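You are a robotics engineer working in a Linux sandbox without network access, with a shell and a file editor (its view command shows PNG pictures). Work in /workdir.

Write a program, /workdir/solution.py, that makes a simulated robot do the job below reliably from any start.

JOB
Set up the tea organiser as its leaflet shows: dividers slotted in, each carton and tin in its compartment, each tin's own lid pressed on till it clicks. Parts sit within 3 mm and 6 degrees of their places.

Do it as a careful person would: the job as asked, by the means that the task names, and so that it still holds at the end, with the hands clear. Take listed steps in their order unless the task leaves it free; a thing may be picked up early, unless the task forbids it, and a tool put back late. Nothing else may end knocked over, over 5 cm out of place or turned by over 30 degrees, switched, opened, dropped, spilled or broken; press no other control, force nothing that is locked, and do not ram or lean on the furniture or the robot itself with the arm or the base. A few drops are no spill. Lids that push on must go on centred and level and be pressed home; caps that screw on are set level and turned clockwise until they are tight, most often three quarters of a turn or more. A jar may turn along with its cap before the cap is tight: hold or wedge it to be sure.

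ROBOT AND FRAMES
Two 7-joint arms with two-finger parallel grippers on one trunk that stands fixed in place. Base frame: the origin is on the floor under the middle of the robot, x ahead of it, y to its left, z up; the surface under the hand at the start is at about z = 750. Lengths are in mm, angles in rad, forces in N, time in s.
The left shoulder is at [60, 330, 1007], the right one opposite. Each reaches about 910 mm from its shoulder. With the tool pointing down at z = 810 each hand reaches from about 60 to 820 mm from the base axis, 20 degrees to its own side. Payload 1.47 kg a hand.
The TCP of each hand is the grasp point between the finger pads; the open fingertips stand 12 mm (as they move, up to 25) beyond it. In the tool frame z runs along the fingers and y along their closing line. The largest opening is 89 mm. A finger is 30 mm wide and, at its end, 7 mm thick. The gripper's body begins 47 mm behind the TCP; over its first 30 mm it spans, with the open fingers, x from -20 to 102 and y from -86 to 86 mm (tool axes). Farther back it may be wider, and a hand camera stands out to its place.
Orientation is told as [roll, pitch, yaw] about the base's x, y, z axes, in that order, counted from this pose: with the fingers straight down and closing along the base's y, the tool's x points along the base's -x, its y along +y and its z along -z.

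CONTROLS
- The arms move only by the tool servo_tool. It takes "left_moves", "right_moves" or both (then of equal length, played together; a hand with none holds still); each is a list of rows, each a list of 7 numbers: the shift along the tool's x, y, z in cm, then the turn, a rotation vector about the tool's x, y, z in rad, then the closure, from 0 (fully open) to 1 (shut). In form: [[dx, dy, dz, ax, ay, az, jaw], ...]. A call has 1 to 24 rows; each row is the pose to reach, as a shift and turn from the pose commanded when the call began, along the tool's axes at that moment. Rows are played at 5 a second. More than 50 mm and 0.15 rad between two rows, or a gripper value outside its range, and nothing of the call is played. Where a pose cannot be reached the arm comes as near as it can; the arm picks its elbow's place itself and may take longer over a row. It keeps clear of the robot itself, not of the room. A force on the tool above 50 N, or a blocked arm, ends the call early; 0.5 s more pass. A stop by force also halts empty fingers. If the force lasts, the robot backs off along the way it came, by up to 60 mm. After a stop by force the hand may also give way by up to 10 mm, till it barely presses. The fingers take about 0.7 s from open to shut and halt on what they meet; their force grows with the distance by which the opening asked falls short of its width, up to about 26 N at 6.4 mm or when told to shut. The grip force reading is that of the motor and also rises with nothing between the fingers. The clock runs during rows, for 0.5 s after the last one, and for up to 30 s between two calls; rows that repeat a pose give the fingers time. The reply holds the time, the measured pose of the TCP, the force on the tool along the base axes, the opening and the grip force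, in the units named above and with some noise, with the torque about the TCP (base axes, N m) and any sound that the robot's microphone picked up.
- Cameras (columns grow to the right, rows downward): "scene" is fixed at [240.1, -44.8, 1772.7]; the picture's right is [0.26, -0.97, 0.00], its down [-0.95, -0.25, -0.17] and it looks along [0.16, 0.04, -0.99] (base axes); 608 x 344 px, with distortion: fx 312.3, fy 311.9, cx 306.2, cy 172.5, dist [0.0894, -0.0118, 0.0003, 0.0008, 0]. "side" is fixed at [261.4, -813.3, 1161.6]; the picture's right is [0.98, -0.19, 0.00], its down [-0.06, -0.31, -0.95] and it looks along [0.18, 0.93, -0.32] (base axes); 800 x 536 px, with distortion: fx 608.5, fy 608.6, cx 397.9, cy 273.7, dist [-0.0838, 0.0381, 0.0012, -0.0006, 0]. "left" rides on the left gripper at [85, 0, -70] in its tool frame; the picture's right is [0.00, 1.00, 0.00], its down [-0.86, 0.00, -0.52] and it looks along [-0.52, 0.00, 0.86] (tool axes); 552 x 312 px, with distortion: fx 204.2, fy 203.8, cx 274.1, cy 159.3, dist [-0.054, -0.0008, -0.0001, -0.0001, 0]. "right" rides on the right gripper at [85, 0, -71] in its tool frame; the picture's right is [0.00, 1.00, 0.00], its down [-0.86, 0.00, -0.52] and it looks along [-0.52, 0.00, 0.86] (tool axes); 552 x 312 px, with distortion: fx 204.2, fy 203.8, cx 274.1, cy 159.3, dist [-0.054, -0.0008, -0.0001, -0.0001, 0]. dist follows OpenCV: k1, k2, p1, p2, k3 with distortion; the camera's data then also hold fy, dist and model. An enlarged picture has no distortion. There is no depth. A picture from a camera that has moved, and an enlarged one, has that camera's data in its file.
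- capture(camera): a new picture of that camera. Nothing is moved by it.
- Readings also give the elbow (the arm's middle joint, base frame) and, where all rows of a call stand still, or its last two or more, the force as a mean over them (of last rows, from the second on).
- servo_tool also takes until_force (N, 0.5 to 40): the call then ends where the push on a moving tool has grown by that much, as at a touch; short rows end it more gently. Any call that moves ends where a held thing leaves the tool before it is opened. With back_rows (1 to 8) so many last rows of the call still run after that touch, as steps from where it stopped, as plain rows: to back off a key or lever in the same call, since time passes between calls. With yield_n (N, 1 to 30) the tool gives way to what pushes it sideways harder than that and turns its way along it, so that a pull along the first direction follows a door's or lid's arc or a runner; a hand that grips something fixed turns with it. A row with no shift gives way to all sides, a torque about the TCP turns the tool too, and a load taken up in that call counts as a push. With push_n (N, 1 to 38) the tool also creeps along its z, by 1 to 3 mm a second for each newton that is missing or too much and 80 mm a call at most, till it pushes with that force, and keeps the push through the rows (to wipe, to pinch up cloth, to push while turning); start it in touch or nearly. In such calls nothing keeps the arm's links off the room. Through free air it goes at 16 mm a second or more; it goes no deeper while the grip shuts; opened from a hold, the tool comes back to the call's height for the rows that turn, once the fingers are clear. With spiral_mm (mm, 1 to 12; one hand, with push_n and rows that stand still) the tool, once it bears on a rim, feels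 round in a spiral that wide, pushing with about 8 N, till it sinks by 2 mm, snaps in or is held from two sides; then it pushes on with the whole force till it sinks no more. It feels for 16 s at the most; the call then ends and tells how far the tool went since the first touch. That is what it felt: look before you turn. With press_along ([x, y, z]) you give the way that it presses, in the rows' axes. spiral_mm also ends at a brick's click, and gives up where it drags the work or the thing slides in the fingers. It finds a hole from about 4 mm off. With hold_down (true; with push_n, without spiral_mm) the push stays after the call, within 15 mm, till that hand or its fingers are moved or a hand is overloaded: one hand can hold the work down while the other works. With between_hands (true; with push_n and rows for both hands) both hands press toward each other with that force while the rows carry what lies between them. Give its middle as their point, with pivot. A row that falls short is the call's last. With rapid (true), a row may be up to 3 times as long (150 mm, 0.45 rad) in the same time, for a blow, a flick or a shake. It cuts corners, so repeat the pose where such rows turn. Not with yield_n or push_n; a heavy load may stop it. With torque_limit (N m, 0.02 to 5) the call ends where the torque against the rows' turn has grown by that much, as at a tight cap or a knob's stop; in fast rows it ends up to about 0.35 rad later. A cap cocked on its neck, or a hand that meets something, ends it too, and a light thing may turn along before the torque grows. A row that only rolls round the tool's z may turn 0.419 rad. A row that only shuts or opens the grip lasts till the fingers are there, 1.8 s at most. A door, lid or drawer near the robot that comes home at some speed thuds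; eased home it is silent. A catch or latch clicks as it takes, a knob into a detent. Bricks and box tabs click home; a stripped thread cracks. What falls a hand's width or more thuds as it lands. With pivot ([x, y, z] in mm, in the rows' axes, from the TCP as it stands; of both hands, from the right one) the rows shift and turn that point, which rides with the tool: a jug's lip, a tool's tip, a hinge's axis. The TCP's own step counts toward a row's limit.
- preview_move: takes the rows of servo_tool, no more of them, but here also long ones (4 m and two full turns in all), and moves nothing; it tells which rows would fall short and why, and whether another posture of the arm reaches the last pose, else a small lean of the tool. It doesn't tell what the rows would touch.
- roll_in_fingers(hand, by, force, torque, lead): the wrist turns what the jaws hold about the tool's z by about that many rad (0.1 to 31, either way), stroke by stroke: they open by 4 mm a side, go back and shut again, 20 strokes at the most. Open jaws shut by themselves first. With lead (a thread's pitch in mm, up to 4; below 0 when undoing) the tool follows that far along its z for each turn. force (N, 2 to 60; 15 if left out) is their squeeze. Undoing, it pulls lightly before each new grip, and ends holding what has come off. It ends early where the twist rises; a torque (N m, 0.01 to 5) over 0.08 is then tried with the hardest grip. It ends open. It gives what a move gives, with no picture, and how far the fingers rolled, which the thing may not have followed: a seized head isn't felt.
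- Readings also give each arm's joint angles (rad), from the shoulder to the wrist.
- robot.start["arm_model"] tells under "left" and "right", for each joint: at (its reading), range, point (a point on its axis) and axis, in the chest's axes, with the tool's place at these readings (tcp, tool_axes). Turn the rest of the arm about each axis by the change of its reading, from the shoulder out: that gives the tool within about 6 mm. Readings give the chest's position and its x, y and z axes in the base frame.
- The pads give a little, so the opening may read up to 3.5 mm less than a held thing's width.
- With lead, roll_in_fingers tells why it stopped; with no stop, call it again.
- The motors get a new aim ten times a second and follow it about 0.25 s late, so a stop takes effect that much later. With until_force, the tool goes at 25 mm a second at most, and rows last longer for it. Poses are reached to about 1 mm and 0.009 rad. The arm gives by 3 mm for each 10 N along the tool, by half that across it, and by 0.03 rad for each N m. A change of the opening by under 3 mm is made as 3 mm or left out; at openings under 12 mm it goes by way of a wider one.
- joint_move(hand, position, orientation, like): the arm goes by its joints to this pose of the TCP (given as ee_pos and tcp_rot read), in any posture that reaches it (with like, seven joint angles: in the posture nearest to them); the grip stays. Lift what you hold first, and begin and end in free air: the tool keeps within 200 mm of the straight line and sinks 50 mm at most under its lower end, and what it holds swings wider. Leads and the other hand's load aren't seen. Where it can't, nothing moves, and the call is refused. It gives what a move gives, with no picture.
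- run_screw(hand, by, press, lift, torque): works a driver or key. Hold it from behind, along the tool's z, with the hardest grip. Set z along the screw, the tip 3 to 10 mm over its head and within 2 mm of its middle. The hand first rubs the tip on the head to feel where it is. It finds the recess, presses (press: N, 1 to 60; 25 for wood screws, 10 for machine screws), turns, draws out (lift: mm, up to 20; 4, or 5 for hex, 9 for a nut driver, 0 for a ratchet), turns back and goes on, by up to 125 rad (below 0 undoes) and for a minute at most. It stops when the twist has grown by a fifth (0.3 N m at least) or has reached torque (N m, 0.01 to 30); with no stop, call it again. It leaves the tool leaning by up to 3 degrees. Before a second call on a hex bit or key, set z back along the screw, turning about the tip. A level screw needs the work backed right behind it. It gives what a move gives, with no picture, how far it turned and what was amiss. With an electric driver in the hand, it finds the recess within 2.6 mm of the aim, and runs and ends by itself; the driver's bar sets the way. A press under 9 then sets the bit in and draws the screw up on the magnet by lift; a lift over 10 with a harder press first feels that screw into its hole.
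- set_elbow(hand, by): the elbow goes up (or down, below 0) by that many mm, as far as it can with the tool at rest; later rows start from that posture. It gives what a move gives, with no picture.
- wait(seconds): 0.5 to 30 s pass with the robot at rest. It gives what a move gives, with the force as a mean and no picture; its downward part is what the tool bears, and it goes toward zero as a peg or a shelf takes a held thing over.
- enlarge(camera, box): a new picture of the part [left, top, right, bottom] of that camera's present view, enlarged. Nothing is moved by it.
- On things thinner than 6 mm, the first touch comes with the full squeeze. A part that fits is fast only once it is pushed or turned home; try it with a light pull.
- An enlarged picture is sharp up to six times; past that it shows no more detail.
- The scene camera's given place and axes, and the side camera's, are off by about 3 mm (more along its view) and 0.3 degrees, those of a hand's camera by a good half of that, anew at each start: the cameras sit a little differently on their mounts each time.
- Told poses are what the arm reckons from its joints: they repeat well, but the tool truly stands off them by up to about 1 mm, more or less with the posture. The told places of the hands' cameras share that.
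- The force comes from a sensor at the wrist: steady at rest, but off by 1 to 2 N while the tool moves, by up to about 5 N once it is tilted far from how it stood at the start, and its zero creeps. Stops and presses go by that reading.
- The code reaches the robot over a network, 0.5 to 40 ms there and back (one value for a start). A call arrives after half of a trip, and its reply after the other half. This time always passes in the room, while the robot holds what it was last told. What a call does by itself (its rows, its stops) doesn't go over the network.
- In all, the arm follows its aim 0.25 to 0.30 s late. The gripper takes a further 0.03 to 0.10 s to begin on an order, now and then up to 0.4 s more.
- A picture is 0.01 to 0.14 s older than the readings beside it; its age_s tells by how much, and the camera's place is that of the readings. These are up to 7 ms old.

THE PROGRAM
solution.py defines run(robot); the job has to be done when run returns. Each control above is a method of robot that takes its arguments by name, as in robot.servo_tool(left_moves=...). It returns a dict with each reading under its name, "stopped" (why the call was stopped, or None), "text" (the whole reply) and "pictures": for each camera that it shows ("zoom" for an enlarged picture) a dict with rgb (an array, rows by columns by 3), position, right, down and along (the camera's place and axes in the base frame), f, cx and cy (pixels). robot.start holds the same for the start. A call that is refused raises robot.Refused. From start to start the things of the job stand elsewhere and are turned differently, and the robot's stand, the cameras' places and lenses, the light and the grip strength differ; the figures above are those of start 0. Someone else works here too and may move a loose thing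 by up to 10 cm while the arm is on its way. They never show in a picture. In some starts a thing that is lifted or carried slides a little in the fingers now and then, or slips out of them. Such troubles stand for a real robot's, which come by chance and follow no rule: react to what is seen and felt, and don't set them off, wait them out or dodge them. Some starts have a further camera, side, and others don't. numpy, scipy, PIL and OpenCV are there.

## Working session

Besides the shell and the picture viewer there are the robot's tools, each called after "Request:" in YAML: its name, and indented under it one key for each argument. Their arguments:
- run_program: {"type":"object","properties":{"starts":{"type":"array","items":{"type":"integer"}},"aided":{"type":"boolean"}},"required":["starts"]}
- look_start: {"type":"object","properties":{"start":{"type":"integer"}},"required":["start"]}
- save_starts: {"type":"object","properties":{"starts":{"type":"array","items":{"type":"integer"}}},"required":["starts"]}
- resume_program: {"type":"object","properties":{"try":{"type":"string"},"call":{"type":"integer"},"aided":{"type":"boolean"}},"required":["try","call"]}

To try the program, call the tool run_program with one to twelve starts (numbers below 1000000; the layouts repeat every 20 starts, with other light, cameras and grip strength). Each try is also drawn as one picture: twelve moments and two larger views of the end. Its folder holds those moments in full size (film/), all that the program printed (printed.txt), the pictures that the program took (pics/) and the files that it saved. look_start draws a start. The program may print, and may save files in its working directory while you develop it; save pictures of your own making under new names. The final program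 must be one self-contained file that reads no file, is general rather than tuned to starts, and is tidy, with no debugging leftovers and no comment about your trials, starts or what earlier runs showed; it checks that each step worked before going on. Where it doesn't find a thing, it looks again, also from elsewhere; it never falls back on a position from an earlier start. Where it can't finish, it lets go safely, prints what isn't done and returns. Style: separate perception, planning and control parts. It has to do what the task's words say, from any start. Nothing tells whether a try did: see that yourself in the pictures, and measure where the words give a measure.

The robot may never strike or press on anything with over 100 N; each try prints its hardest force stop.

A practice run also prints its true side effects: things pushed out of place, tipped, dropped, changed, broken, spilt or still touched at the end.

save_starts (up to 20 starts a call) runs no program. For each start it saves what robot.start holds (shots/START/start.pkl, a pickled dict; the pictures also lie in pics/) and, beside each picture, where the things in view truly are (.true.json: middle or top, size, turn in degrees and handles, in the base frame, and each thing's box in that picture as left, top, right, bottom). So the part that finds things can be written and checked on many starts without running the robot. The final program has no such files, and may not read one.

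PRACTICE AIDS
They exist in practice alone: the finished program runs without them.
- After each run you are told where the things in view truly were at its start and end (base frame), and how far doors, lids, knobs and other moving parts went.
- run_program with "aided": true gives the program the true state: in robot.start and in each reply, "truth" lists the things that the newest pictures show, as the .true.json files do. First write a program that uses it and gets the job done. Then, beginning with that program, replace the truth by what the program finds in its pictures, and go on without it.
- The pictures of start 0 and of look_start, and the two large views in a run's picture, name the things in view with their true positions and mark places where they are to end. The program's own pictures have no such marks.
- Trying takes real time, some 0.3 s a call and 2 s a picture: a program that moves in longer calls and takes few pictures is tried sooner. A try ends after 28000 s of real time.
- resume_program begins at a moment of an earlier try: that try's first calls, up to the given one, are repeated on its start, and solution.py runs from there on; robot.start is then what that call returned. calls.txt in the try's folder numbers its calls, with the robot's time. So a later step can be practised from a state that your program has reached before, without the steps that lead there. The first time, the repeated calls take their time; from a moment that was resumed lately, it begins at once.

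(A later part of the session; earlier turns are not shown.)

```bash
cd /workdir && cat src/c_perception.py
```

```text
from b_models import *
# ======================================================================================
# Perception
# ======================================================================================

WORK_AREA = np.array([(170.0, -440.0), (820.0, 420.0)])
STANDING = np.array([30, 30, 1.0, 0.002, 0.002, 0.5])     # how far a fit may stray from its guess
HELD = np.array([3, 3, 3, 0.02, 0.02, 0.02])
HELD_FAST = np.array([3, 3, 1, 1e-4, 1e-4, 0.02])
HELD_EDGE_ON = np.array([3, 1, 0.01, 1e-4, 1e-4, 0.02])
TABLE_TINT = np.array([0.09, -0.26])                      # log of red/green and blue/green


def ramp(value, low, high):
    return np.clip((value - low) / (high - low), 0, 1)


def colour_match(colour, tone):
    """From 0 to 1, how well tones (redness, blueness, lightness against the table's) fit a colour."""
    red, blue, light = np.moveaxis(tone, -1, 0)
    neutral = ramp(np.hypot(red + 0.06, blue - 0.24), 0.22, 0.14)
    rules = {
        'red': lambda: ramp(red, 0.3, 0.42) * ramp(blue, -0.3, -0.2),
        'green': lambda: ramp(red, -0.15, -0.25) * ramp(blue, -0.02, -0.12),
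        'blue': lambda: ramp(blue, 0.34, 0.42) * ramp(red, -0.1, -0.17),
        'yellow': lambda: ramp(blue, -0.35, -0.5) * ramp(abs(red - 0.12), 0.22, 0.14),
        'white': lambda: ramp(np.hypot(red + 0.05, blue - 0.2), 0.2, 0.13) * ramp(light, -0.8, -0.5),
        'black': lambda: neutral * ramp(light, -0.4, -0.55),
        'neutral': lambda: neutral,
        'walnut': lambda: ramp(red, 0.1, 0.16) * ramp(light, 0.0, -0.15) * ramp(blue, -0.5, -0.35),
        'pine': lambda: ramp(red, 0.02, 0.06) * ramp(blue, -0.5, -0.35),
        'table': lambda: ramp(np.hypot(red, blue * 0.7), 0.11, 0.07) * ramp(light, -0.9, -0.7),
        'mat': lambda: ramp(np.hypot(red + 0.3, blue - 0.1), 0.14, 0.09) * ramp(light, -0.9, -0.7),
    }
    return rules[colour]()


class View:
    """One picture with its camera.  Blockers are bodies in front of the scene, such as the hand."""

    def __init__(self, picture, told=None, correction=np.zeros(6), blockers=(), table_tone=None):
        axes = np.column_stack([picture['right'], picture['down'], picture['along']])
        self.told = told or Pose(picture['position'], Rotation.from_matrix(axes).as_matrix())
        self.camera = self.told.nudged(correction)
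        self.focal = np.array([picture['f'], picture.get('fy', picture['f'])])
        self.centre = np.array([picture['cx'], picture['cy']])
        self.radial = np.asarray(picture.get('dist', (0.0, 0.0)))[:2]
        self.rgb = np.asarray(picture['rgb'], np.float32)
        self.size = np.array(self.rgb.shape[1::-1])
        self.blockers = list(blockers)
        self.table_tone = table_tone
        self._cache = {}

    def project(self, points, camera=None):
        camera = camera or self.camera
        local = (points - camera.p) @ camera.R
        flat = local[..., :2] / np.maximum(local[..., 2:], 1e-3)
        r2 = np.minimum((flat ** 2).sum(axis=-1, keepdims=True), 4.0)
        return self.centre + self.focal * flat * (1 + self.radial[0] * r2 + self.radial[1] * r2 ** 2)

    def pixels_per_mm(self, point):
        return self.focal[0] / max(30.0, (point - self.camera.p) @ self.camera.R[:, 2])

    def contains(self, pixels, margin=2):
        return ((pixels >= margin) & (pixels <= self.size - 1 - margin)).all(axis=-1)

    def sees(self, points, solids=()):
        seen = self.contains(self.project(points), 4)
        for solid in (*self.blockers, *solids):
            seen[seen] = ~solid.hides(self.camera.p, points[seen])
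        return seen

    @staticmethod
    def sample(image, pixels):
        table = pixels.reshape(len(pixels), -1, 2).astype(np.float32)
        values = cv2.remap(image, table, None, cv2.INTER_LINEAR, borderMode=cv2.BORDER_REPLICATE)
        return values.reshape(pixels.shape[:-1] + image.shape[2:])

    def cached(self, key, make):
        if key not in self._cache:
            self._cache[key] = make()
        return self._cache[key]

    def raw_tone(self):
        red, green, blue = np.log(cv2.GaussianBlur(self.rgb, (0, 0), 0.8) + 2).transpose(2, 0, 1)
        return np.dstack([red - green, blue - green, np.maximum(np.maximum(red, blue), green)])

    def measure_table_tone(self):
        """The commonest table-like tone of the work area, which takes out the camera's cast."""
        spots = grid(np.arange(280, 680, 6.0), np.arange(-230, 280, 6.0), [TABLE]).reshape(-1, 3)
        tones = self.sample(self.raw_tone(), self.project(spots[self.sees(spots)]))
        tones = tones[tones[:, 2] > np.percentile(tones[:, 2], 45)]
        tint = TABLE_TINT
        for radius in (0.16, 0.1, 0.06, 0.05):
            gaps = np.linalg.norm(tones[:, :2] - tint, axis=1)
            near = tones[gaps <= max(radius, gaps.min())]
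            tint = np.median(near[:, :2], axis=0)
        return np.array([*tint, np.median(near[:, 2]) - max(tint[0], 0)], np.float32)

    def mask(self, colour):
        tone = self.cached('tone', lambda: self.cached('raw', self.raw_tone) - self.table_tone)
        return self.cached(colour, lambda: colour_match(colour, tone).astype(np.float32))

    def silhouette(self, solids):
        """Which pixels the solids cover."""
        coarse = grid(np.arange(0, self.size[1] + 3, 3.0), np.arange(0, self.size[0] + 3, 3.0))
        bent = flat = (coarse[..., ::-1] - self.centre) / self.focal
        for _ in range(5):
            r2 = (flat ** 2).sum(axis=-1, keepdims=True)
            flat = bent / (1 + self.radial[0] * r2 + self.radial[1] * r2 ** 2)
        far = self.camera @ (2000 * np.dstack([flat, np.ones(flat.shape[:2])]))
        covered = np.zeros(far.shape[:2], bool)
        for solid in solids:
            covered |= solid.hides(self.camera.p, far)
        return cv2.resize(covered.astype(np.float32), None, fx=3, fy=3, interpolation=cv2.INTER_NEAREST)

    def clear(self, pixels):
        """Whether the pixels show the scene, being in the picture and not behind a blocker."""
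        blocked = self.cached('blocked', lambda: self.silhouette(self.blockers))
        return self.contains(pixels) & (self.sample(blocked, pixels) < 0.5)

    def edge_field(self, blur):
        """The direction of edges as a doubled angle, about equally strong for all clear edges."""
        def make():
            smooth = np.log(cv2.GaussianBlur(self.rgb, (0, 0), max(0.7, 0.6 * blur)) + 20)
            dy, dx = np.gradient(smooth, axis=(0, 1))
            xx, yy, xy = (dx * dx).sum(axis=2), (dy * dy).sum(axis=2), (dx * dy).sum(axis=2)
            floor = (0.07 / max(1.0, 0.6 * blur)) ** 2
            return cv2.GaussianBlur(np.dstack([xx - yy, 2 * xy]) / (xx + yy + floor)[..., None],
                                    (0, 0), 0.6 * blur)
        return self.cached(('edges', blur), make)


def frame_around(view, pixels):
    """The box of the view's picture to enlarge so that it shows the pixels."""
    low, high = np.maximum(pixels.min(axis=0), 0), np.minimum(pixels.max(axis=0), view.size)
    size = view.size * np.clip(((high - low) / view.size).max(), 1 / 6, 1.0)
    corner = np.clip((low + high - size) / 2, 0, view.size - size)
    return [int(v) for v in (*corner, *(corner + size))]


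# ---- Fitting a shape's edges to pictures ---------------------------------------------

@dataclass
class Fit:
    pose: Pose
    support: float            # the share of the edges in sight that the pictures bear out
    count: int                # how many edge samples were in sight


def visible_edges(view, shape, pose, solids):
    """The shape's edge samples in sight (own frame), their pixels and their normals in the picture."""
    eye = pose.inverse() @ view.camera.p
    edges = shape.outline(eye)
    own = [solid.placed(pose, -0.25) for solid in shape.solids]
    rays = edges[:, :3] - eye
    end_on = abs((rays * edges[:, 3:]).sum(axis=1)) > 0.98 * np.linalg.norm(rays, axis=1)
    edges = edges[view.sees(pose @ edges[:, :3], [*own, *solids]) & ~end_on]
    pixels = view.project(pose @ edges[:, :3])
    run = view.project(pose @ (edges[:, :3] + 0.5 * edges[:, 3:])) - pixels
    run /= np.linalg.norm(run, axis=1, keepdims=True) + 1e-9
    return edges[:, :3], pixels, np.c_[-run[:, 1], run[:, 0]]


def nearest_edges(view, pixels, normals, reach):
    """The offset along each normal to the likeliest edge within reach, and that edge's strength."""
    steps = np.arange(-np.ceil(reach) - 2, np.ceil(reach) + 2.1, 0.5)
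    runs = np.c_[normals[:, 1], -normals[:, 0]]
    taps = (pixels[:, None, None] + normals[:, None, None] * steps[:, None, None]
            + runs[:, None, None] * np.arange(-2, 2.1)[:, None])
    profile = view.sample(view.rgb, taps).mean(axis=2)
    slope = 2 * ndimage.gaussian_filter1d(profile, 1.3, axis=1, order=1, mode='nearest')
    slope = np.linalg.norm(slope, axis=2)
    strength = slope / (profile.mean(axis=2) + 30)
    peaks = (slope == ndimage.maximum_filter1d(slope, 3, axis=1)) & (abs(steps) <= reach + 0.25)
    merit = np.sqrt(strength) * peaks * np.exp(-0.5 * (steps / reach) ** 2)
    rows, best = np.arange(len(pixels)), np.clip(merit.argmax(axis=1), 1, len(steps) - 2)
    before, at, after = (slope[rows, best + k] for k in (-1, 0, 1))
    fraction = np.clip(0.5 * (before - after) / np.minimum(before - 2 * at + after, -1e-6), -1, 1)
    return steps[best] + 0.5 * fraction, (strength * peaks)[rows, best]


def edge_equations(view, shape, pose, solids, reach_mm):
    """Weighted linear equations for twists of the part and of the camera, and which edges agree."""
    points, pixels, normals = visible_edges(view, shape, pose, solids)
    if len(points) == 0:
        return np.zeros((0, 12)), np.zeros(0), np.zeros(0, bool)
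    scale = view.pixels_per_mm(pose.p + UP * shape.size[2] / 2)
    reach = max(1.5, reach_mm * scale)
    offsets, strength = nearest_edges(view, pixels, normals, reach)
    columns = []
    for k, twist in enumerate(np.tile(np.diag([0.01] * 3 + [1e-4] * 3), (2, 1))):
        moved = (view.project(pose.nudged(twist) @ points) if k < 6
                 else view.project(pose @ points, view.camera.nudged(twist)))
        columns.append(((moved - pixels) * normals).sum(axis=1) / twist.max())
    weights = np.sqrt(ramp(strength, 0.015, 0.08) / (1 + (offsets / (0.35 * reach)) ** 2))
    agreeing = (strength > 0.025) & (abs(offsets) < max(1.0, 0.5 * scale))
    return np.column_stack(columns) * weights[:, None], offsets * weights, agreeing


def refine(shape, guess, views, solids=(), freedom=STANDING, reaches=(2.5, 1.5, 1.0, 0.6, 0.6)):
    """Moves the guess until the shape's edges lie on the pictures' edges."""
    pose = guess
    for reach in reaches:
        found = [edge_equations(view, shape, pose, solids, reach) for view in views]
        slopes, offsets, agreeing = (np.concatenate(column) for column in zip(*found))
        system = np.vstack([slopes[:, :6], np.diag(1 / freedom)])
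        wanted = np.r_[offsets, -guess.twist_to(pose) / freedom]
        pose = pose.nudged(np.linalg.lstsq(system, wanted, rcond=None)[0])
    return Fit(pose, agreeing.mean() if len(agreeing) else 0.0, len(agreeing))


def best_of(shape, poses, shifts, views, solids, step):
    """Of the poses, each tried at every shift, the one whose edges best meet those in the pictures."""
    best_score, best = -np.inf, poses[0]
    for pose in poses:
        scores, count = np.zeros(len(shifts)), 20
        for view in views:
            points, _, normals = visible_edges(view, shape, pose, solids)
            if len(points) == 0:
                continue
            blur = 2.0 ** np.round(np.log2(np.clip(0.7 * step * view.pixels_per_mm(pose.p), 1, 8)))
            doubled = np.c_[normals[:, 0] ** 2 - normals[:, 1] ** 2, 2 * normals.prod(axis=1)]
            pixels = view.project(pose @ points + shifts[:, None])
            scores += (view.sample(view.edge_field(blur), pixels) * doubled).sum(axis=(1, 2))
            count += len(points)
        if scores.max() / count > best_score:
            best_score, best = scores.max() / count, pose.shifted(shifts[scores.argmax()])
    return best


def locate(shape, guess, views, solids=(), reach=8.0, swing=0.05, freedom=STANDING):
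    """Finds a part that stands within reach (mm) and swing (rad) of the guess."""
    step = max(1.5, reach / 6)
    span = np.arange(-np.ceil(reach / step), np.ceil(reach / step) + 0.5) * step
    turns = int(np.ceil(swing * shape.size[0] / 2 / step)) if shape.symmetry else 0
    poses = [Pose(guess.p, turn(UP * angle) @ guess.R)
             for angle in np.linspace(-swing, swing, 2 * turns + 1) * bool(turns)]
    start = best_of(shape, poses, grid(span, span, [0.0]).reshape(-1, 3), views, solids, step)
    fits = [refine(shape, pose, views, solids, freedom) for pose in (guess, start)]
    return max(fits, key=lambda fit: fit.support)


def divider_end(shape, pose, view):
    """How far beyond its expected place the end of a divider's top lies, the end next to the camera."""
    length, _, height = shape.size
    side = np.sign((pose.inverse() @ view.camera.p)[0])
    beyond = np.arange(-14, 14, 0.1)
    strip = grid(side * (length / 2 + beyond), [-1.2, -0.6, 0, 0.6, 1.2], [height])[:, :, 0]
    profile = view.sample(view.rgb, view.project(pose @ strip)).mean(axis=1)
    slope = np.linalg.norm(ndimage.gaussian_filter1d(profile, 2.5, axis=0, order=1), axis=1)
    strength = 10 * slope / (profile.mean(axis=1) + 30)
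    peaks = np.flatnonzero((strength == ndimage.maximum_filter1d(strength, 9)) & (strength > 0.12))
    return side * beyond[peaks[0]] if len(peaks) else 0.0


def locate_held(shape, guess, tool, views):
    """Finds a part in the fingers, where it may have slid along the pads or swung between them."""
    if shape.kind == 'divider':
        start = guess @ Pose((divider_end(shape, guess, views[-1]), 0, 0))
        return refine(shape, start, views, freedom=HELD_EDGE_ON, reaches=(1.0, 0.6, 0.4, 0.4))
    kept = refine(shape, guess, views, freedom=HELD_FAST)
    if kept.support > 0.92:
        return kept
    sideways, load = np.outer(np.arange(-6, 6.1, 0.75), tool.R[:, 0]), tool.inverse() @ guess
    fits = []
    for drop in np.arange(-3, 19, 3.0):
        poses = [tool.nudged([0, 0, drop, 0, swing, 0]) @ load for swing in np.arange(-4, 5) * 0.035]
        start = best_of(shape, poses, sideways, views, (), 1.0)
        fits.append(refine(shape, start, views, freedom=HELD))
    slid = max(fits, key=lambda fit: fit.support)
    return slid if slid.support > kept.support + 0.05 else kept


def calibrate(shape, pose, views, solids):
    """The error of a hand camera's told mounting, from views of one part with the wrist turned."""
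    freedom = np.array([30, 30, 0.05, 0.002, 0.002, 0.5, 1.0, 1.0, 1.5, 0.002, 0.002, 0.002])
    guess, correction = pose, np.zeros(6)
    sightings = [locate(shape, pose, [view], solids).pose for view in views]
    for reach in (1.5, 1.0, 1.0, 0.6, 0.6):
        system = [np.diag(1 / freedom)]
        wanted = [-np.r_[guess.twist_to(pose), correction] / freedom]
        for view, seen in zip(views, sightings or [pose] * len(views)):
            slopes, offsets, _ = edge_equations(view, shape, seen, solids, reach)
            system.append(slopes)
            wanted.append(offsets + slopes[:, :6] @ pose.twist_to(seen))
        step = np.linalg.lstsq(np.vstack(system), np.concatenate(wanted), rcond=None)[0]
        pose, correction, sightings = pose.nudged(step[:6]), correction + step[6:], None
        for view in views:
            view.camera = view.told.nudged(correction)
    return correction, refine(shape, pose, views, solids, reaches=(0.6,))


def align(view, part):
    """Shifts a fixed camera's told place so that its picture shows the part where it is."""
    fit = locate(part.shape, part.pose, [view], reach=12.0, freedom=STANDING * (1, 1, 0.01, 1, 1, 1))
    view.camera = view.camera.shifted(part.pose.p - fit.pose.p)


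# ---- Searching the table ---------------------------------------------------------------

def plan_view(views, image_of, xs, ys, z):
    """What the views show, on average, at a level plane; and whether any of them shows it."""
    spots = grid(xs, ys, [z])[:, :, 0]
    total, count = np.zeros(spots.shape[:2]), np.zeros(spots.shape[:2])
    for view in views:
        pixels = view.project(spots)
        clear = view.clear(pixels)
        total += view.sample(image_of(view), pixels) * clear
        count += clear
    return (total / np.maximum(count, 1)).astype(np.float32), count > 0


def footprint_kernel(shape, yaw, cell):
    """A filter that answers to the shape's footprint with a clear margin around it."""
    half = np.array(shape.size[:2]) / 2
    span = np.arange(-(np.hypot(*half) + 14) // cell, (np.hypot(*half) + 14) // cell + 2)
    span = (span - span.mean()) * cell
    local = grid(span, span) @ turn(UP * yaw)[:2, :2]
    outside = (abs(local) - half).max(axis=2) if shape.symmetry else np.linalg.norm(local, axis=2) - half[0]
    core, margin = outside < -2, (outside > 3) & (outside < 14)
    return (core / core.sum() - margin / margin.sum()).astype(np.float32)


def proposals(shape, colour, views, area, solids, count):
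    """The likeliest poses of a part in the area: where its colour fills its form at every height."""
    cell = 4.0
    reach = np.hypot(*shape.size[:2]) / 2 + 14
    xs, ys = (np.arange(low - reach, high + reach, cell) for low, high in area.T)

    def surface(view):
        if shape.kind == 'tin':
            return view.cached(('tin', colour), lambda: np.maximum(view.mask(colour), view.mask('neutral')))
        return view.mask(colour)

    levels = TABLE + shape.size[2] * np.array([0.1, 0.5, 0.95])
    filled = np.min([plan_view(views, surface, xs, ys, z)[0] for z in levels], axis=0)
    yaws = np.arange(0, shape.symmetry, 12 / shape.size[0]) if shape.symmetry else [0.0]
    scores = np.array([cv2.filter2D(filled, -1, footprint_kernel(shape, yaw, cell)) for yaw in yaws])
    score = scores.max(axis=0)
    if shape.kind == 'tin':
        wall = plan_view(views, lambda view: view.mask(colour), xs, ys, levels[0])[0]
        score *= ramp(ndimage.uniform_filter(wall, 11), 0.0, 0.25)
    spots = grid(xs, ys)
    score *= ((spots >= area[0]) & (spots <= area[1])).all(axis=2)
    for solid in solids:
        score *= solid.distance(grid(xs, ys, [TABLE + 5])[:, :, 0]) > 15
    poses = []
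    while len(poses) < count and score.max() > 0.1:
        i, j = np.unravel_index(score.argmax(), score.shape)
        poses.append(Pose.level(xs[i], ys[j], TABLE, yaws[scores[:, i, j].argmax()]))
        score[np.linalg.norm(spots - spots[i, j], axis=2) < 28] = 0
    return poses


def colour_share(part, pose, views, solids=()):
    """The share of the part's surface in sight that has its colour (of a tin: its wall's)."""
    length, width, height = part.shape.size
    if part.kind == 'tin':
        points = np.vstack([circle(26.0, z, 24) for z in (12, 20, 52, 55)])
        normals = points * (1, 1, 0) / 26.0
    else:
        inset = np.linspace(-0.3, 0.3, 5)
        points = grid(inset * length, inset * width, [height]).reshape(-1, 3)
        normals = np.tile(UP, (len(points), 1))
    points, normals = pose @ points, normals @ pose.R.T
    own = [solid.placed(pose, -0.25) for solid in part.shape.solids]
    matching, total = 0.0, 1e-6
    for view in views:
        rays = view.camera.p - points
        facing = np.maximum((rays * normals).sum(axis=1), 0) / np.linalg.norm(rays, axis=1)
        weights = facing ** 3 * view.sees(points, [*own, *solids])
        matching += weights @ view.sample(view.mask(part.colour), view.project(points))
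        total += weights.sum()
    return matching / total


def search(part, views, area, solids=(), tries=4):
    """The best fit of a part anywhere in the area, or None."""
    best, best_merit = None, 0.2
    for guess in proposals(part.shape, part.colour, views, area, solids, tries):
        fit = locate(part.shape, guess, views, solids, reach=14.0, swing=24 / part.shape.size[0])
        merit = fit.support * min(1.0, colour_share(part, fit.pose, views, solids) / 0.3)
        if merit > best_merit:
            best, best_merit = fit, merit
    return best


# ---- Markings ----------------------------------------------------------------------------

def patch_contrast(view, patch, surround, solids):
    """How much each column of points in the patch differs in hue from its column in the surround."""
    points = np.concatenate([patch, surround], axis=1)
    seen = view.sees(points.reshape(-1, 3), solids).reshape(points.shape[:2]).all(axis=1)
    tones = view.sample(view.cached('raw', view.raw_tone), view.project(points))[..., :2]
    inside, outside = np.split(tones, [patch.shape[1]], axis=1)
    return np.linalg.norm(inside.mean(axis=1) - outside.mean(axis=1), axis=1), seen


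def plate_contrast(pose, views, solids):
    """How clearly a name plate stands out on the organiser's front wall; 0 if none sees that wall."""
    patch = grid(np.arange(-20, 21, 4.0), [-70.8], [14, 21, 28]).reshape(1, -1, 3)
    surround = grid([-70, -60, -50, 50, 60, 70], [-70.8], [14, 21, 28]).reshape(1, -1, 3)
    contrasts = [0.0]
    for view in views:
        ray = pose.inverse() @ view.camera.p - patch[0].mean(axis=0)
        contrast, seen = patch_contrast(view, pose @ patch, pose @ surround, solids)
        if seen[0] and -ray[1] > 0.15 * np.linalg.norm(ray):
            contrasts.append(contrast[0])
    return max(contrasts)


def read_label(pose, views, solids):
    """The likeliest yaw at which a tin's label is its front, and whether the views settle it."""
    count = 240
    outward = circle(1, 0, count)
    patch, surround = (pose.p + 26.0 * outward[:, None] + np.outer(levels, UP)
                       for levels in ((26.5, 27.5, 44.5, 45.5), (19, 21, 51, 53)))
    evidence = np.zeros(count)
    for view in views:
        toward = (view.camera.p - pose.p) * (1, 1, 0)
        contrast, seen = patch_contrast(view, patch, surround, solids)
        facing = outward @ toward > 0.72 * np.linalg.norm(toward)
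        evidence += (2 * ramp(contrast, 0.08, 0.2) - 1) * (seen & facing)
    angles = np.arange(count) * 2 * np.pi / count
    scores = (abs(wrap(angles[:, None] - angles)) < LABEL_SPAN) @ evidence
    middle = np.angle(np.exp(1j * angles[scores > scores.max() - 1]).sum())
    rivals = abs(wrap(angles - middle)) > 0.12
    return middle + np.pi / 2, scores.max() > scores[rivals].max() + 2.5


# ---- The scene ---------------------------------------------------------------------------

class Scene:
    """What is known of the table: the kit's parts, and the tops of whatever else stands about."""

    def __init__(self):
        self.organiser = Part('organiser', organiser_shape(), 'walnut')
        self.stand = Part('stand', block_shape('stand', 160.0, 96.0, 15.0), 'black')
        self.steps = leaflet_steps(self.organiser)
        self.parts = [self.organiser, self.stand, *(part for step in self.steps for part in step)]
        self.clutter = np.zeros((0, 3))

    def of_kind(self, *kinds):
        return [part for kind in kinds for part in self.parts if part.kind == kind]

    def known(self, *without):
        return [part for part in self.parts if part.pose and part not in without]

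    def solids(self, *without):
        return [solid for part in self.known(*without) for solid in part.solids(-0.25)]

    def obstacles(self, *without):
        return np.vstack([self.clutter, *(part.pose @ part.shape.crown for part in self.known(*without))])

    def move(self, part, pose):
        """Gives the part a new pose, and so all that rests in it."""
        for rider in self.parts:
            if rider.holder is part:
                self.move(rider, pose @ (part.pose.inverse() @ rider.pose))
        part.pose = pose

    def sight(self, part, views, reach=8.0, freedom=STANDING):
        """Looks for the part close to where it should be, and returns the fit if it is there."""
        solids = self.solids(part)
        swing = reach / part.shape.size[0] * 2
        fit = locate(part.shape, part.pose, views, solids, reach, swing, freedom)
        coloured = part.kind not in ('lid', 'carton') or colour_share(part, fit.pose, views, solids) > 0.2
        if fit.support < 0.55 or fit.count < 20 or not coloured:
            return None
        self.move(part, fit.pose.levelled(part.pose.p[2]))
        return fit

    def find(self, part, views, area=WORK_AREA):
        """Searches the area for a part that stands on the table."""
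        riders = [other for other in self.parts if other.holder is part]
        fit = search(part, views, area, self.solids(part, *riders))
        if fit is None or fit.support < 0.5:
            return False
        yaw = fit.pose.yaw
        if part.pose and part.shape.symmetry:
            yaw = part.pose.yaw + wrap(yaw - part.pose.yaw, part.shape.symmetry)
        self.move(part, Pose.level(*fit.pose.p[:2], TABLE, yaw))
        return True

    def find_dividers(self, views):
        """Tells which of the stand's three slots holds the long divider."""
        long, *short = self.of_kind('divider')
        slots = [self.stand.pose @ Pose((0, k * STAND_PITCH, STAND_FLOOR)) for k in (-1, 0, 1)]
        slots.sort(key=lambda slot: np.linalg.norm(slot.p - self.organiser.pose.p))
        supports = [refine(long.shape, slot, views, self.solids(long, *short)).support for slot in slots]
        slots.insert(0, slots.pop(int(np.argmax(supports))))
        for divider, slot in zip([long, *short], slots):
            divider.pose, divider.holder = slot, self.stand

    def find_front(self, views):
        """Turns the organiser's frame so that its front is the wall with the name plate."""
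        poses = [self.organiser.pose @ Pose.level(0, 0, 0, yaw) for yaw in (0, np.pi)]
        contrasts = [plate_contrast(pose, views, self.solids()) for pose in poses]
        self.organiser.pose = poses[int(np.argmax(contrasts))]
        return max(contrasts) > max(0.12, 2 * min(contrasts))

    def map_clutter(self, views):
        """Marks the space over the table through which hardly any view shows the table."""
        cell, layer = 5.0, 13.0
        voxels = grid(*(np.arange(low, high + 60, cell) for low, high in WORK_AREA.T),
                      TABLE + np.arange(0, 80, layer))
        table, bare, count = np.zeros((3, *voxels.shape[:3]))
        for view in views:
            pixels = view.project(voxels)
            known = view.silhouette([solid for part in self.known() for solid in part.solids(4.0)])
            telling = view.clear(pixels) & (view.sample(known, pixels) < 0.5)
            table += telling * view.sample(view.mask('table'), pixels)
            bare += telling * view.sample(np.maximum(view.mask('table'), view.mask('mat')), pixels)
            count += telling
        top = ndimage.binary_opening(table[:, :, 0] > 0.7 * np.maximum(count[:, :, 0], 2), iterations=2)
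        extent = cv2.fillConvexPoly(np.zeros(top.shape, np.uint8), cv2.convexHull(np.argwhere(top)[:, ::-1]), 1)
        filled = bare < 0.3 * count
        feet = ndimage.binary_opening(filled[:, :, 1] & ndimage.binary_erosion(extent, iterations=3), iterations=2)
        filled &= ndimage.binary_dilation(feet, iterations=2)[..., None]
        tops = voxels[:, :, 0].copy()
        tops[..., 2] = (filled * (voxels[..., 2] + layer / 2)).max(axis=2)
        self.clutter = tops[filled.any(axis=2)]
```

```bash
cd /workdir && cat src/d_planning.py src/e_control.py
```

```text
from c_perception import *
# ======================================================================================
# Planning
# ======================================================================================

TRANSIT = TABLE + 133.0       # all that travels over the table stays above this height
HIGH = TRANSIT + 66.0         # the height of an empty hand's TCP when it travels by the joints
GRIP_DEPTH = {'divider': 18.0, 'carton': 24.0, 'tin': 16.5, 'lid': 8.6}
APPROACH_GAP, RELEASE_GAP = 5.0, 2.3      # between each finger and the part


class Arm:
    """What an arm can reach with its elbow up and its tool pointing about down."""
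    SPIN_LIMIT = 2.75

    def __init__(self, side):
        self.side, self.shoulder = side, np.array([60.0, 330.0 * side, 1007.0])
        self.rest = np.array([340.0, 470.0 * side, 1060.0])

    def bearing(self, point):
        return np.arctan2(*(point - self.shoulder)[1::-1])

    def spin(self, pose):
        """The angle of the last joint."""
        return wrap(self.side * (pose.yaw - self.bearing(pose.p)) - np.pi)

    def pose_at(self, point, spin):
        point = np.array(point, float)
        spin = np.clip(spin, -self.SPIN_LIMIT, self.SPIN_LIMIT)
        return tool_pose(*point, self.bearing(point) + self.side * (spin + np.pi))

    def nearest_pose(self, point, yaw):
        return self.pose_at(point, self.spin(tool_pose(*point, yaw)))

    def lookout(self, point, spin):
        """A pose high over the point, or as near to that as the arm reaches."""
        offset = point[:2] - self.shoulder[:2]
        distance = np.linalg.norm(offset)
        return self.pose_at((*(self.shoulder[:2] + offset * np.clip(distance, 260, 630) / distance), TABLE + 250), spin)

    def wrist(self, pose):
        """The wrist's place, counted from the shoulder."""
        return pose @ (0, 0, -247.0) - 76.0 * turn(UP * self.bearing(pose.p))[:, 0] - self.shoulder

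    def stretch(self, pose):
        return np.linalg.norm(self.wrist(pose))

    def reaches(self, pose, height):
        """Whether the tool can come down to the pose from the height."""
        return abs(self.spin(pose)) < self.SPIN_LIMIT and all(
            140 < self.stretch(end) < 628 for end in (pose, pose.at_height(height)))

    def posture(self, pose):
        """Joint angles for about that pose.  The elbow stands a little outward: with the upper arm
        upright the shoulder is singular, and passing there would wind its first joint to the end."""
        upper, fore, outward = 298.0, 351.0, 0.4
        stretch = min(self.stretch(pose), upper + fore - 1)
        forward = (np.arccos(self.wrist(pose)[2] / stretch) - 0.17
                   - np.arccos((upper ** 2 + stretch ** 2 - fore ** 2) / (2 * upper * stretch)))
        heading, swing = -self.side * self.bearing(pose.p), np.arctan2(outward, forward)
        shoulder = heading - swing, np.hypot(outward, forward), swing
        if shoulder[0] < -2.6:
            shoulder = heading, forward, 0.0
        return [float(angle) for angle in (*shoulder, 1.9, -0.3, 1.2, self.spin(pose))]

    def route(self, start, goal, height):
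        """Up to the height, across while the wrist turns the way that it can, and down."""
        ends = [pose.at_height(max(height, pose.p[2])) for pose in (start, goal)]
        states = [np.r_[pose.p, self.spin(pose), tool_pose(*pose.p, pose.yaw).twist_to(pose)] for pose in ends]
        change = states[1] - states[0]
        count = int(max(np.linalg.norm(change[:3]) / 40, abs(change[3]) / 0.11)) + 1
        across = [self.pose_at(state[:3], state[3]).nudged(state[4:])
                  for state in np.linspace(*states, count + 1)[1:-1]]
        rising = [ends[0]] * 2 * bool(start.p[2] < height - 1)
        sinking = [ends[1]] * 2 * bool(goal.p[2] < height - 1)
        return [*rising, *across, *sinking, goal]


def clearance(tool, opening, obstacles):
    """The least distance between the hand and the obstacles as it comes straight down to the pose."""
    near = obstacles[(np.linalg.norm(obstacles[:, :2] - tool.p[:2], axis=1) < 135)
                     & (obstacles[:, 2] > tool.p[2] - 40)]
    if len(near) == 0:
        return 20.0
    local, boxes = (tool.inverse() @ near)[:, None], hand_boxes(opening)
    gaps = np.maximum(boxes[:, 0] - local, local - boxes[:, 1])
    gaps[..., 2] = local[..., 2] - boxes[:, 1, 2]
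    distances = np.linalg.norm(np.maximum(gaps, 0), axis=2) + np.minimum(gaps.max(axis=2), 0)
    return min(20.0, distances.min())


def grip_on(part, yaw, lean):
    """The tool's pose in the part's frame.  A divider is held with one end under the camera."""
    length, width, height = part.shape.size
    along = length / 2 - 87.5 if part.kind == 'divider' else 0.0
    depth = GRIP_DEPTH[part.kind] - 15.7 * abs(np.sin(lean)) * (part.kind == 'lid')
    tips = tool_pose(0, 0, height - depth, yaw).nudged([along, 0, 0, 0, lean, 0])
    return tips @ Pose((0, 0, -fingertip(width)))


@dataclass
class Plan:
    arm: Arm
    grip: Pose                # the tool in the part's frame
    seat: Pose                # the part in its home's frame
    room: tuple               # the hand's clearance where it takes the part and where it leaves it


def plan_move(scene, part, arms, any_way_round=False):
    """The arm and grip that take the part to its place with the most room; None if none reaches."""
    step = np.pi / 24
    width = part.shape.size[1]
    count = round(2 * np.pi / (part.shape.symmetry or step))
    yaws = np.arange(count) * 2 * np.pi / count
    turns = [0] if part.kind == 'tin' and not any_way_round else range(count)
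    around_pick = scene.obstacles(part)
    around_place = scene.obstacles(part, part.home)
    if part.kind == 'divider':
        around_place = around_place[:0]
    best_merit, best = -np.inf, None
    for lean in (0.0, 0.12, -0.12, 0.22, -0.22, 0.32, -0.32):
        grips = [grip_on(part, yaw, lean) for yaw in yaws]
        height = TRANSIT + grips[0].p[2]
        picks = [part.pose @ grip for grip in grips]
        drops = [part.home.pose @ part.place @ grip for grip in grips]
        pick_room = [clearance(pose, width + 2 * APPROACH_GAP, around_pick) for pose in picks]
        drop_room = [clearance(pose, width + 2 * RELEASE_GAP, around_place) for pose in drops]
        for arm in arms:
            drop_spins = {j: arm.spin(pose) for j, pose in enumerate(drops) if arm.reaches(pose, height)}
            for i in (i for i, pose in enumerate(picks) if arm.reaches(pose, height)):
                effort = 8 * abs(lean) + 0.003 * arm.stretch(picks[i])
                for k in (k for k in turns if (i + k) % count in drop_spins):
                    j = (i + k) % count
                    room = pick_room[i], drop_room[j]
                    merit = (min(*room, 4.0) + 0.15 * min(room[0], 12.0) + 0.3 * min(room[1], 6.0)
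                             - effort - 0.1 * abs(drop_spins[j] - arm.spin(picks[i])))
                    if merit > best_merit:
                        seat = part.place @ Pose.level(0, 0, 0, yaws[k])
                        best_merit, best = merit, Plan(arm, grips[i], seat, room)
        if best and min(best.room) > 0.5:
            break
    return best
from d_planning import *
# ======================================================================================
# Control
# ======================================================================================

ROWS_PER_SECOND, MAX_ROWS = 5, 24
EMPTY_PACE, LOADED_PACE = (210.0, 0.7), (75.0, 0.45)      # mm/s and rad/s


class Setback(Exception):
    """A step did not work and has to be begun again."""


class Hand:
    """One arm with its gripper and camera."""

    def __init__(self, robot, name):
        self.robot, self.name = robot, name
        self.arm = Arm(1 if name == 'left' else -1)
        self.read(robot.start)
        self.aim = self.pose                       # the commanded pose, which the rows count from
        self.opening = FULL_OPENING
        self.load = None                           # the held part's pose in the tool frame
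        self.held_width = 0.0
        self.parked = False
        self.heard = ''
        self.correction = np.zeros(6)
        self.table_tone = None
        self.start_view = View(robot.start['pictures'][name])
        self.mount = self.pose.inverse() @ self.start_view.told

    def read(self, reply):
        def value(key):
            return np.array(reply[f'{self.name}_{key}'], float)

        self.reply = reply
        self.pose = Pose(value('ee_pos'), Rotation.from_euler('xyz', value('tcp_rot')).as_matrix()
                         @ POINTING_DOWN)
        self.width = float(value('grip_width'))
        self.force, self.moment = value('contact_force'), value('moment')

    @property
    def holding(self):
        return self.load is not None and self.width > self.held_width - 2.5

    def follow(self, poses, speed=None, **options):
        """Goes through the poses in straight lines.  Returns why it was stopped, or None."""
        pace = LOADED_PACE if self.load else EMPTY_PACE
        waypoints, last = [], self.aim
        for pose in poses:
            twist = last.twist_to(pose)
            seconds = max(np.linalg.norm(twist[:3]) / (speed or pace[0]), np.linalg.norm(twist[3:]) / pace[1])
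            count = int(seconds * ROWS_PER_SECOND) + 1
            waypoints += [last.nudged(twist * k / count) for k in range(1, count + 1)]
            last = pose
        closure = float(np.clip(1 - self.opening / FULL_OPENING, 0, 1))
        self.parked = False
        while waypoints:
            batch, waypoints = waypoints[:MAX_ROWS], waypoints[MAX_ROWS:]
            rows = [[*map(float, self.aim.twist_to(pose) * [0.1, 0.1, 0.1, 1, 1, 1]), closure]
                    for pose in batch]
            self.read(self.robot.servo_tool(**{f'{self.name}_moves': rows}, **options))
            self.heard += self.reply['text']
            if self.reply['stopped']:
                self.aim = self.pose
                return self.reply['stopped']
            self.aim = batch[-1]
        if 'out of reach' in self.reply['text']:
            self.aim = self.pose
        return None

    def move(self, *poses):
        """A move through free air."""
        stopped = self.follow([*poses, poses[-1]])
        if stopped:
            raise Setback(f'the {self.name} arm was stopped: {stopped}')

    def near(self, pose):
        return np.abs(pose.twist_to(self.pose) * [1, 1, 1, 100, 100, 100]).max() < 2.0

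    def travel(self, goal):
        """Takes the empty hand to the pose, over everything on the table."""
        self.rise(HIGH)
        if not self.swing_to(goal.at_height(max(HIGH, goal.p[2]))):
            self.move(*self.arm.route(self.aim, goal, TRANSIT + 26))
        elif goal.p[2] < HIGH:
            self.move(goal)

    def carry(self, goal, height):
        """Takes the load to the pose in straight lines, with the TCP at the height on the way."""
        self.move(*self.arm.route(self.aim, goal, height))
        if not self.near(goal):
            self.rise(height + 50)
            self.swing_to(goal.at_height(height + 50))
            self.move(goal)

    def adjust(self, twist):
        """A small correction.  The arm ignores small steps, so it backs off first in what is to change."""
        run_up = np.array([0, 0, -5.0 * twist[:3].any(), 0, 0, 0.04 * twist[3:].any()])
        goal = self.aim.nudged(twist)
        self.move(goal.nudged(run_up), goal)

    def lower(self, height, speed=None, force=4.0):
        """Goes straight down to the height, or till it touches.  Returns whether it touched."""
        return bool(self.follow([self.aim.at_height(height)], speed, until_force=force))

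    def push(self, force):
        self.follow([self.aim] * 8, push_n=force)
        self.aim = self.pose

    def rise(self, height):
        if self.aim.p[2] < height - 1:
            self.move(self.aim.at_height(height))

    def set_opening(self, opening):
        self.opening = float(np.clip(opening, 0, FULL_OPENING))
        self.follow([self.aim] * 2)

    def swing_to(self, pose):
        """Goes to the pose by the joints.  Returns whether there was a way."""
        angles = Rotation.from_matrix(pose.R @ POINTING_DOWN).as_euler('xyz')
        try:
            self.read(self.robot.joint_move(hand=self.name, position=pose.p.tolist(),
                                            orientation=angles.tolist(), like=self.arm.posture(pose)))
        except self.robot.Refused:
            return False
        self.aim, self.parked = pose, False
        if not self.near(pose):
            self.aim = self.pose
        return True

    def park(self):
        if not self.parked:
            self.travel(self.arm.pose_at(self.arm.rest, self.arm.spin(self.aim)))
        self.parked = True

    def look(self, points=None, between_fingers=False):
        """A picture from the hand's camera; with points, enlarged around them."""
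        if points is None:
            picture = self.robot.capture(camera=self.name)['pictures'][self.name]
        else:
            box = frame_around(self.start_view, self.start_view.project(points, self.pose @ self.mount))
            picture = self.robot.enlarge(camera=self.name, box=box)['pictures']['zoom']
        boxes = hand_boxes(self.width, camera=False, fingers=not between_fingers)
        blockers = [Solid.box(*box).placed(self.pose, 1.0) for box in boxes]
        return View(picture, self.pose @ self.mount, self.correction, blockers, self.table_tone)
```

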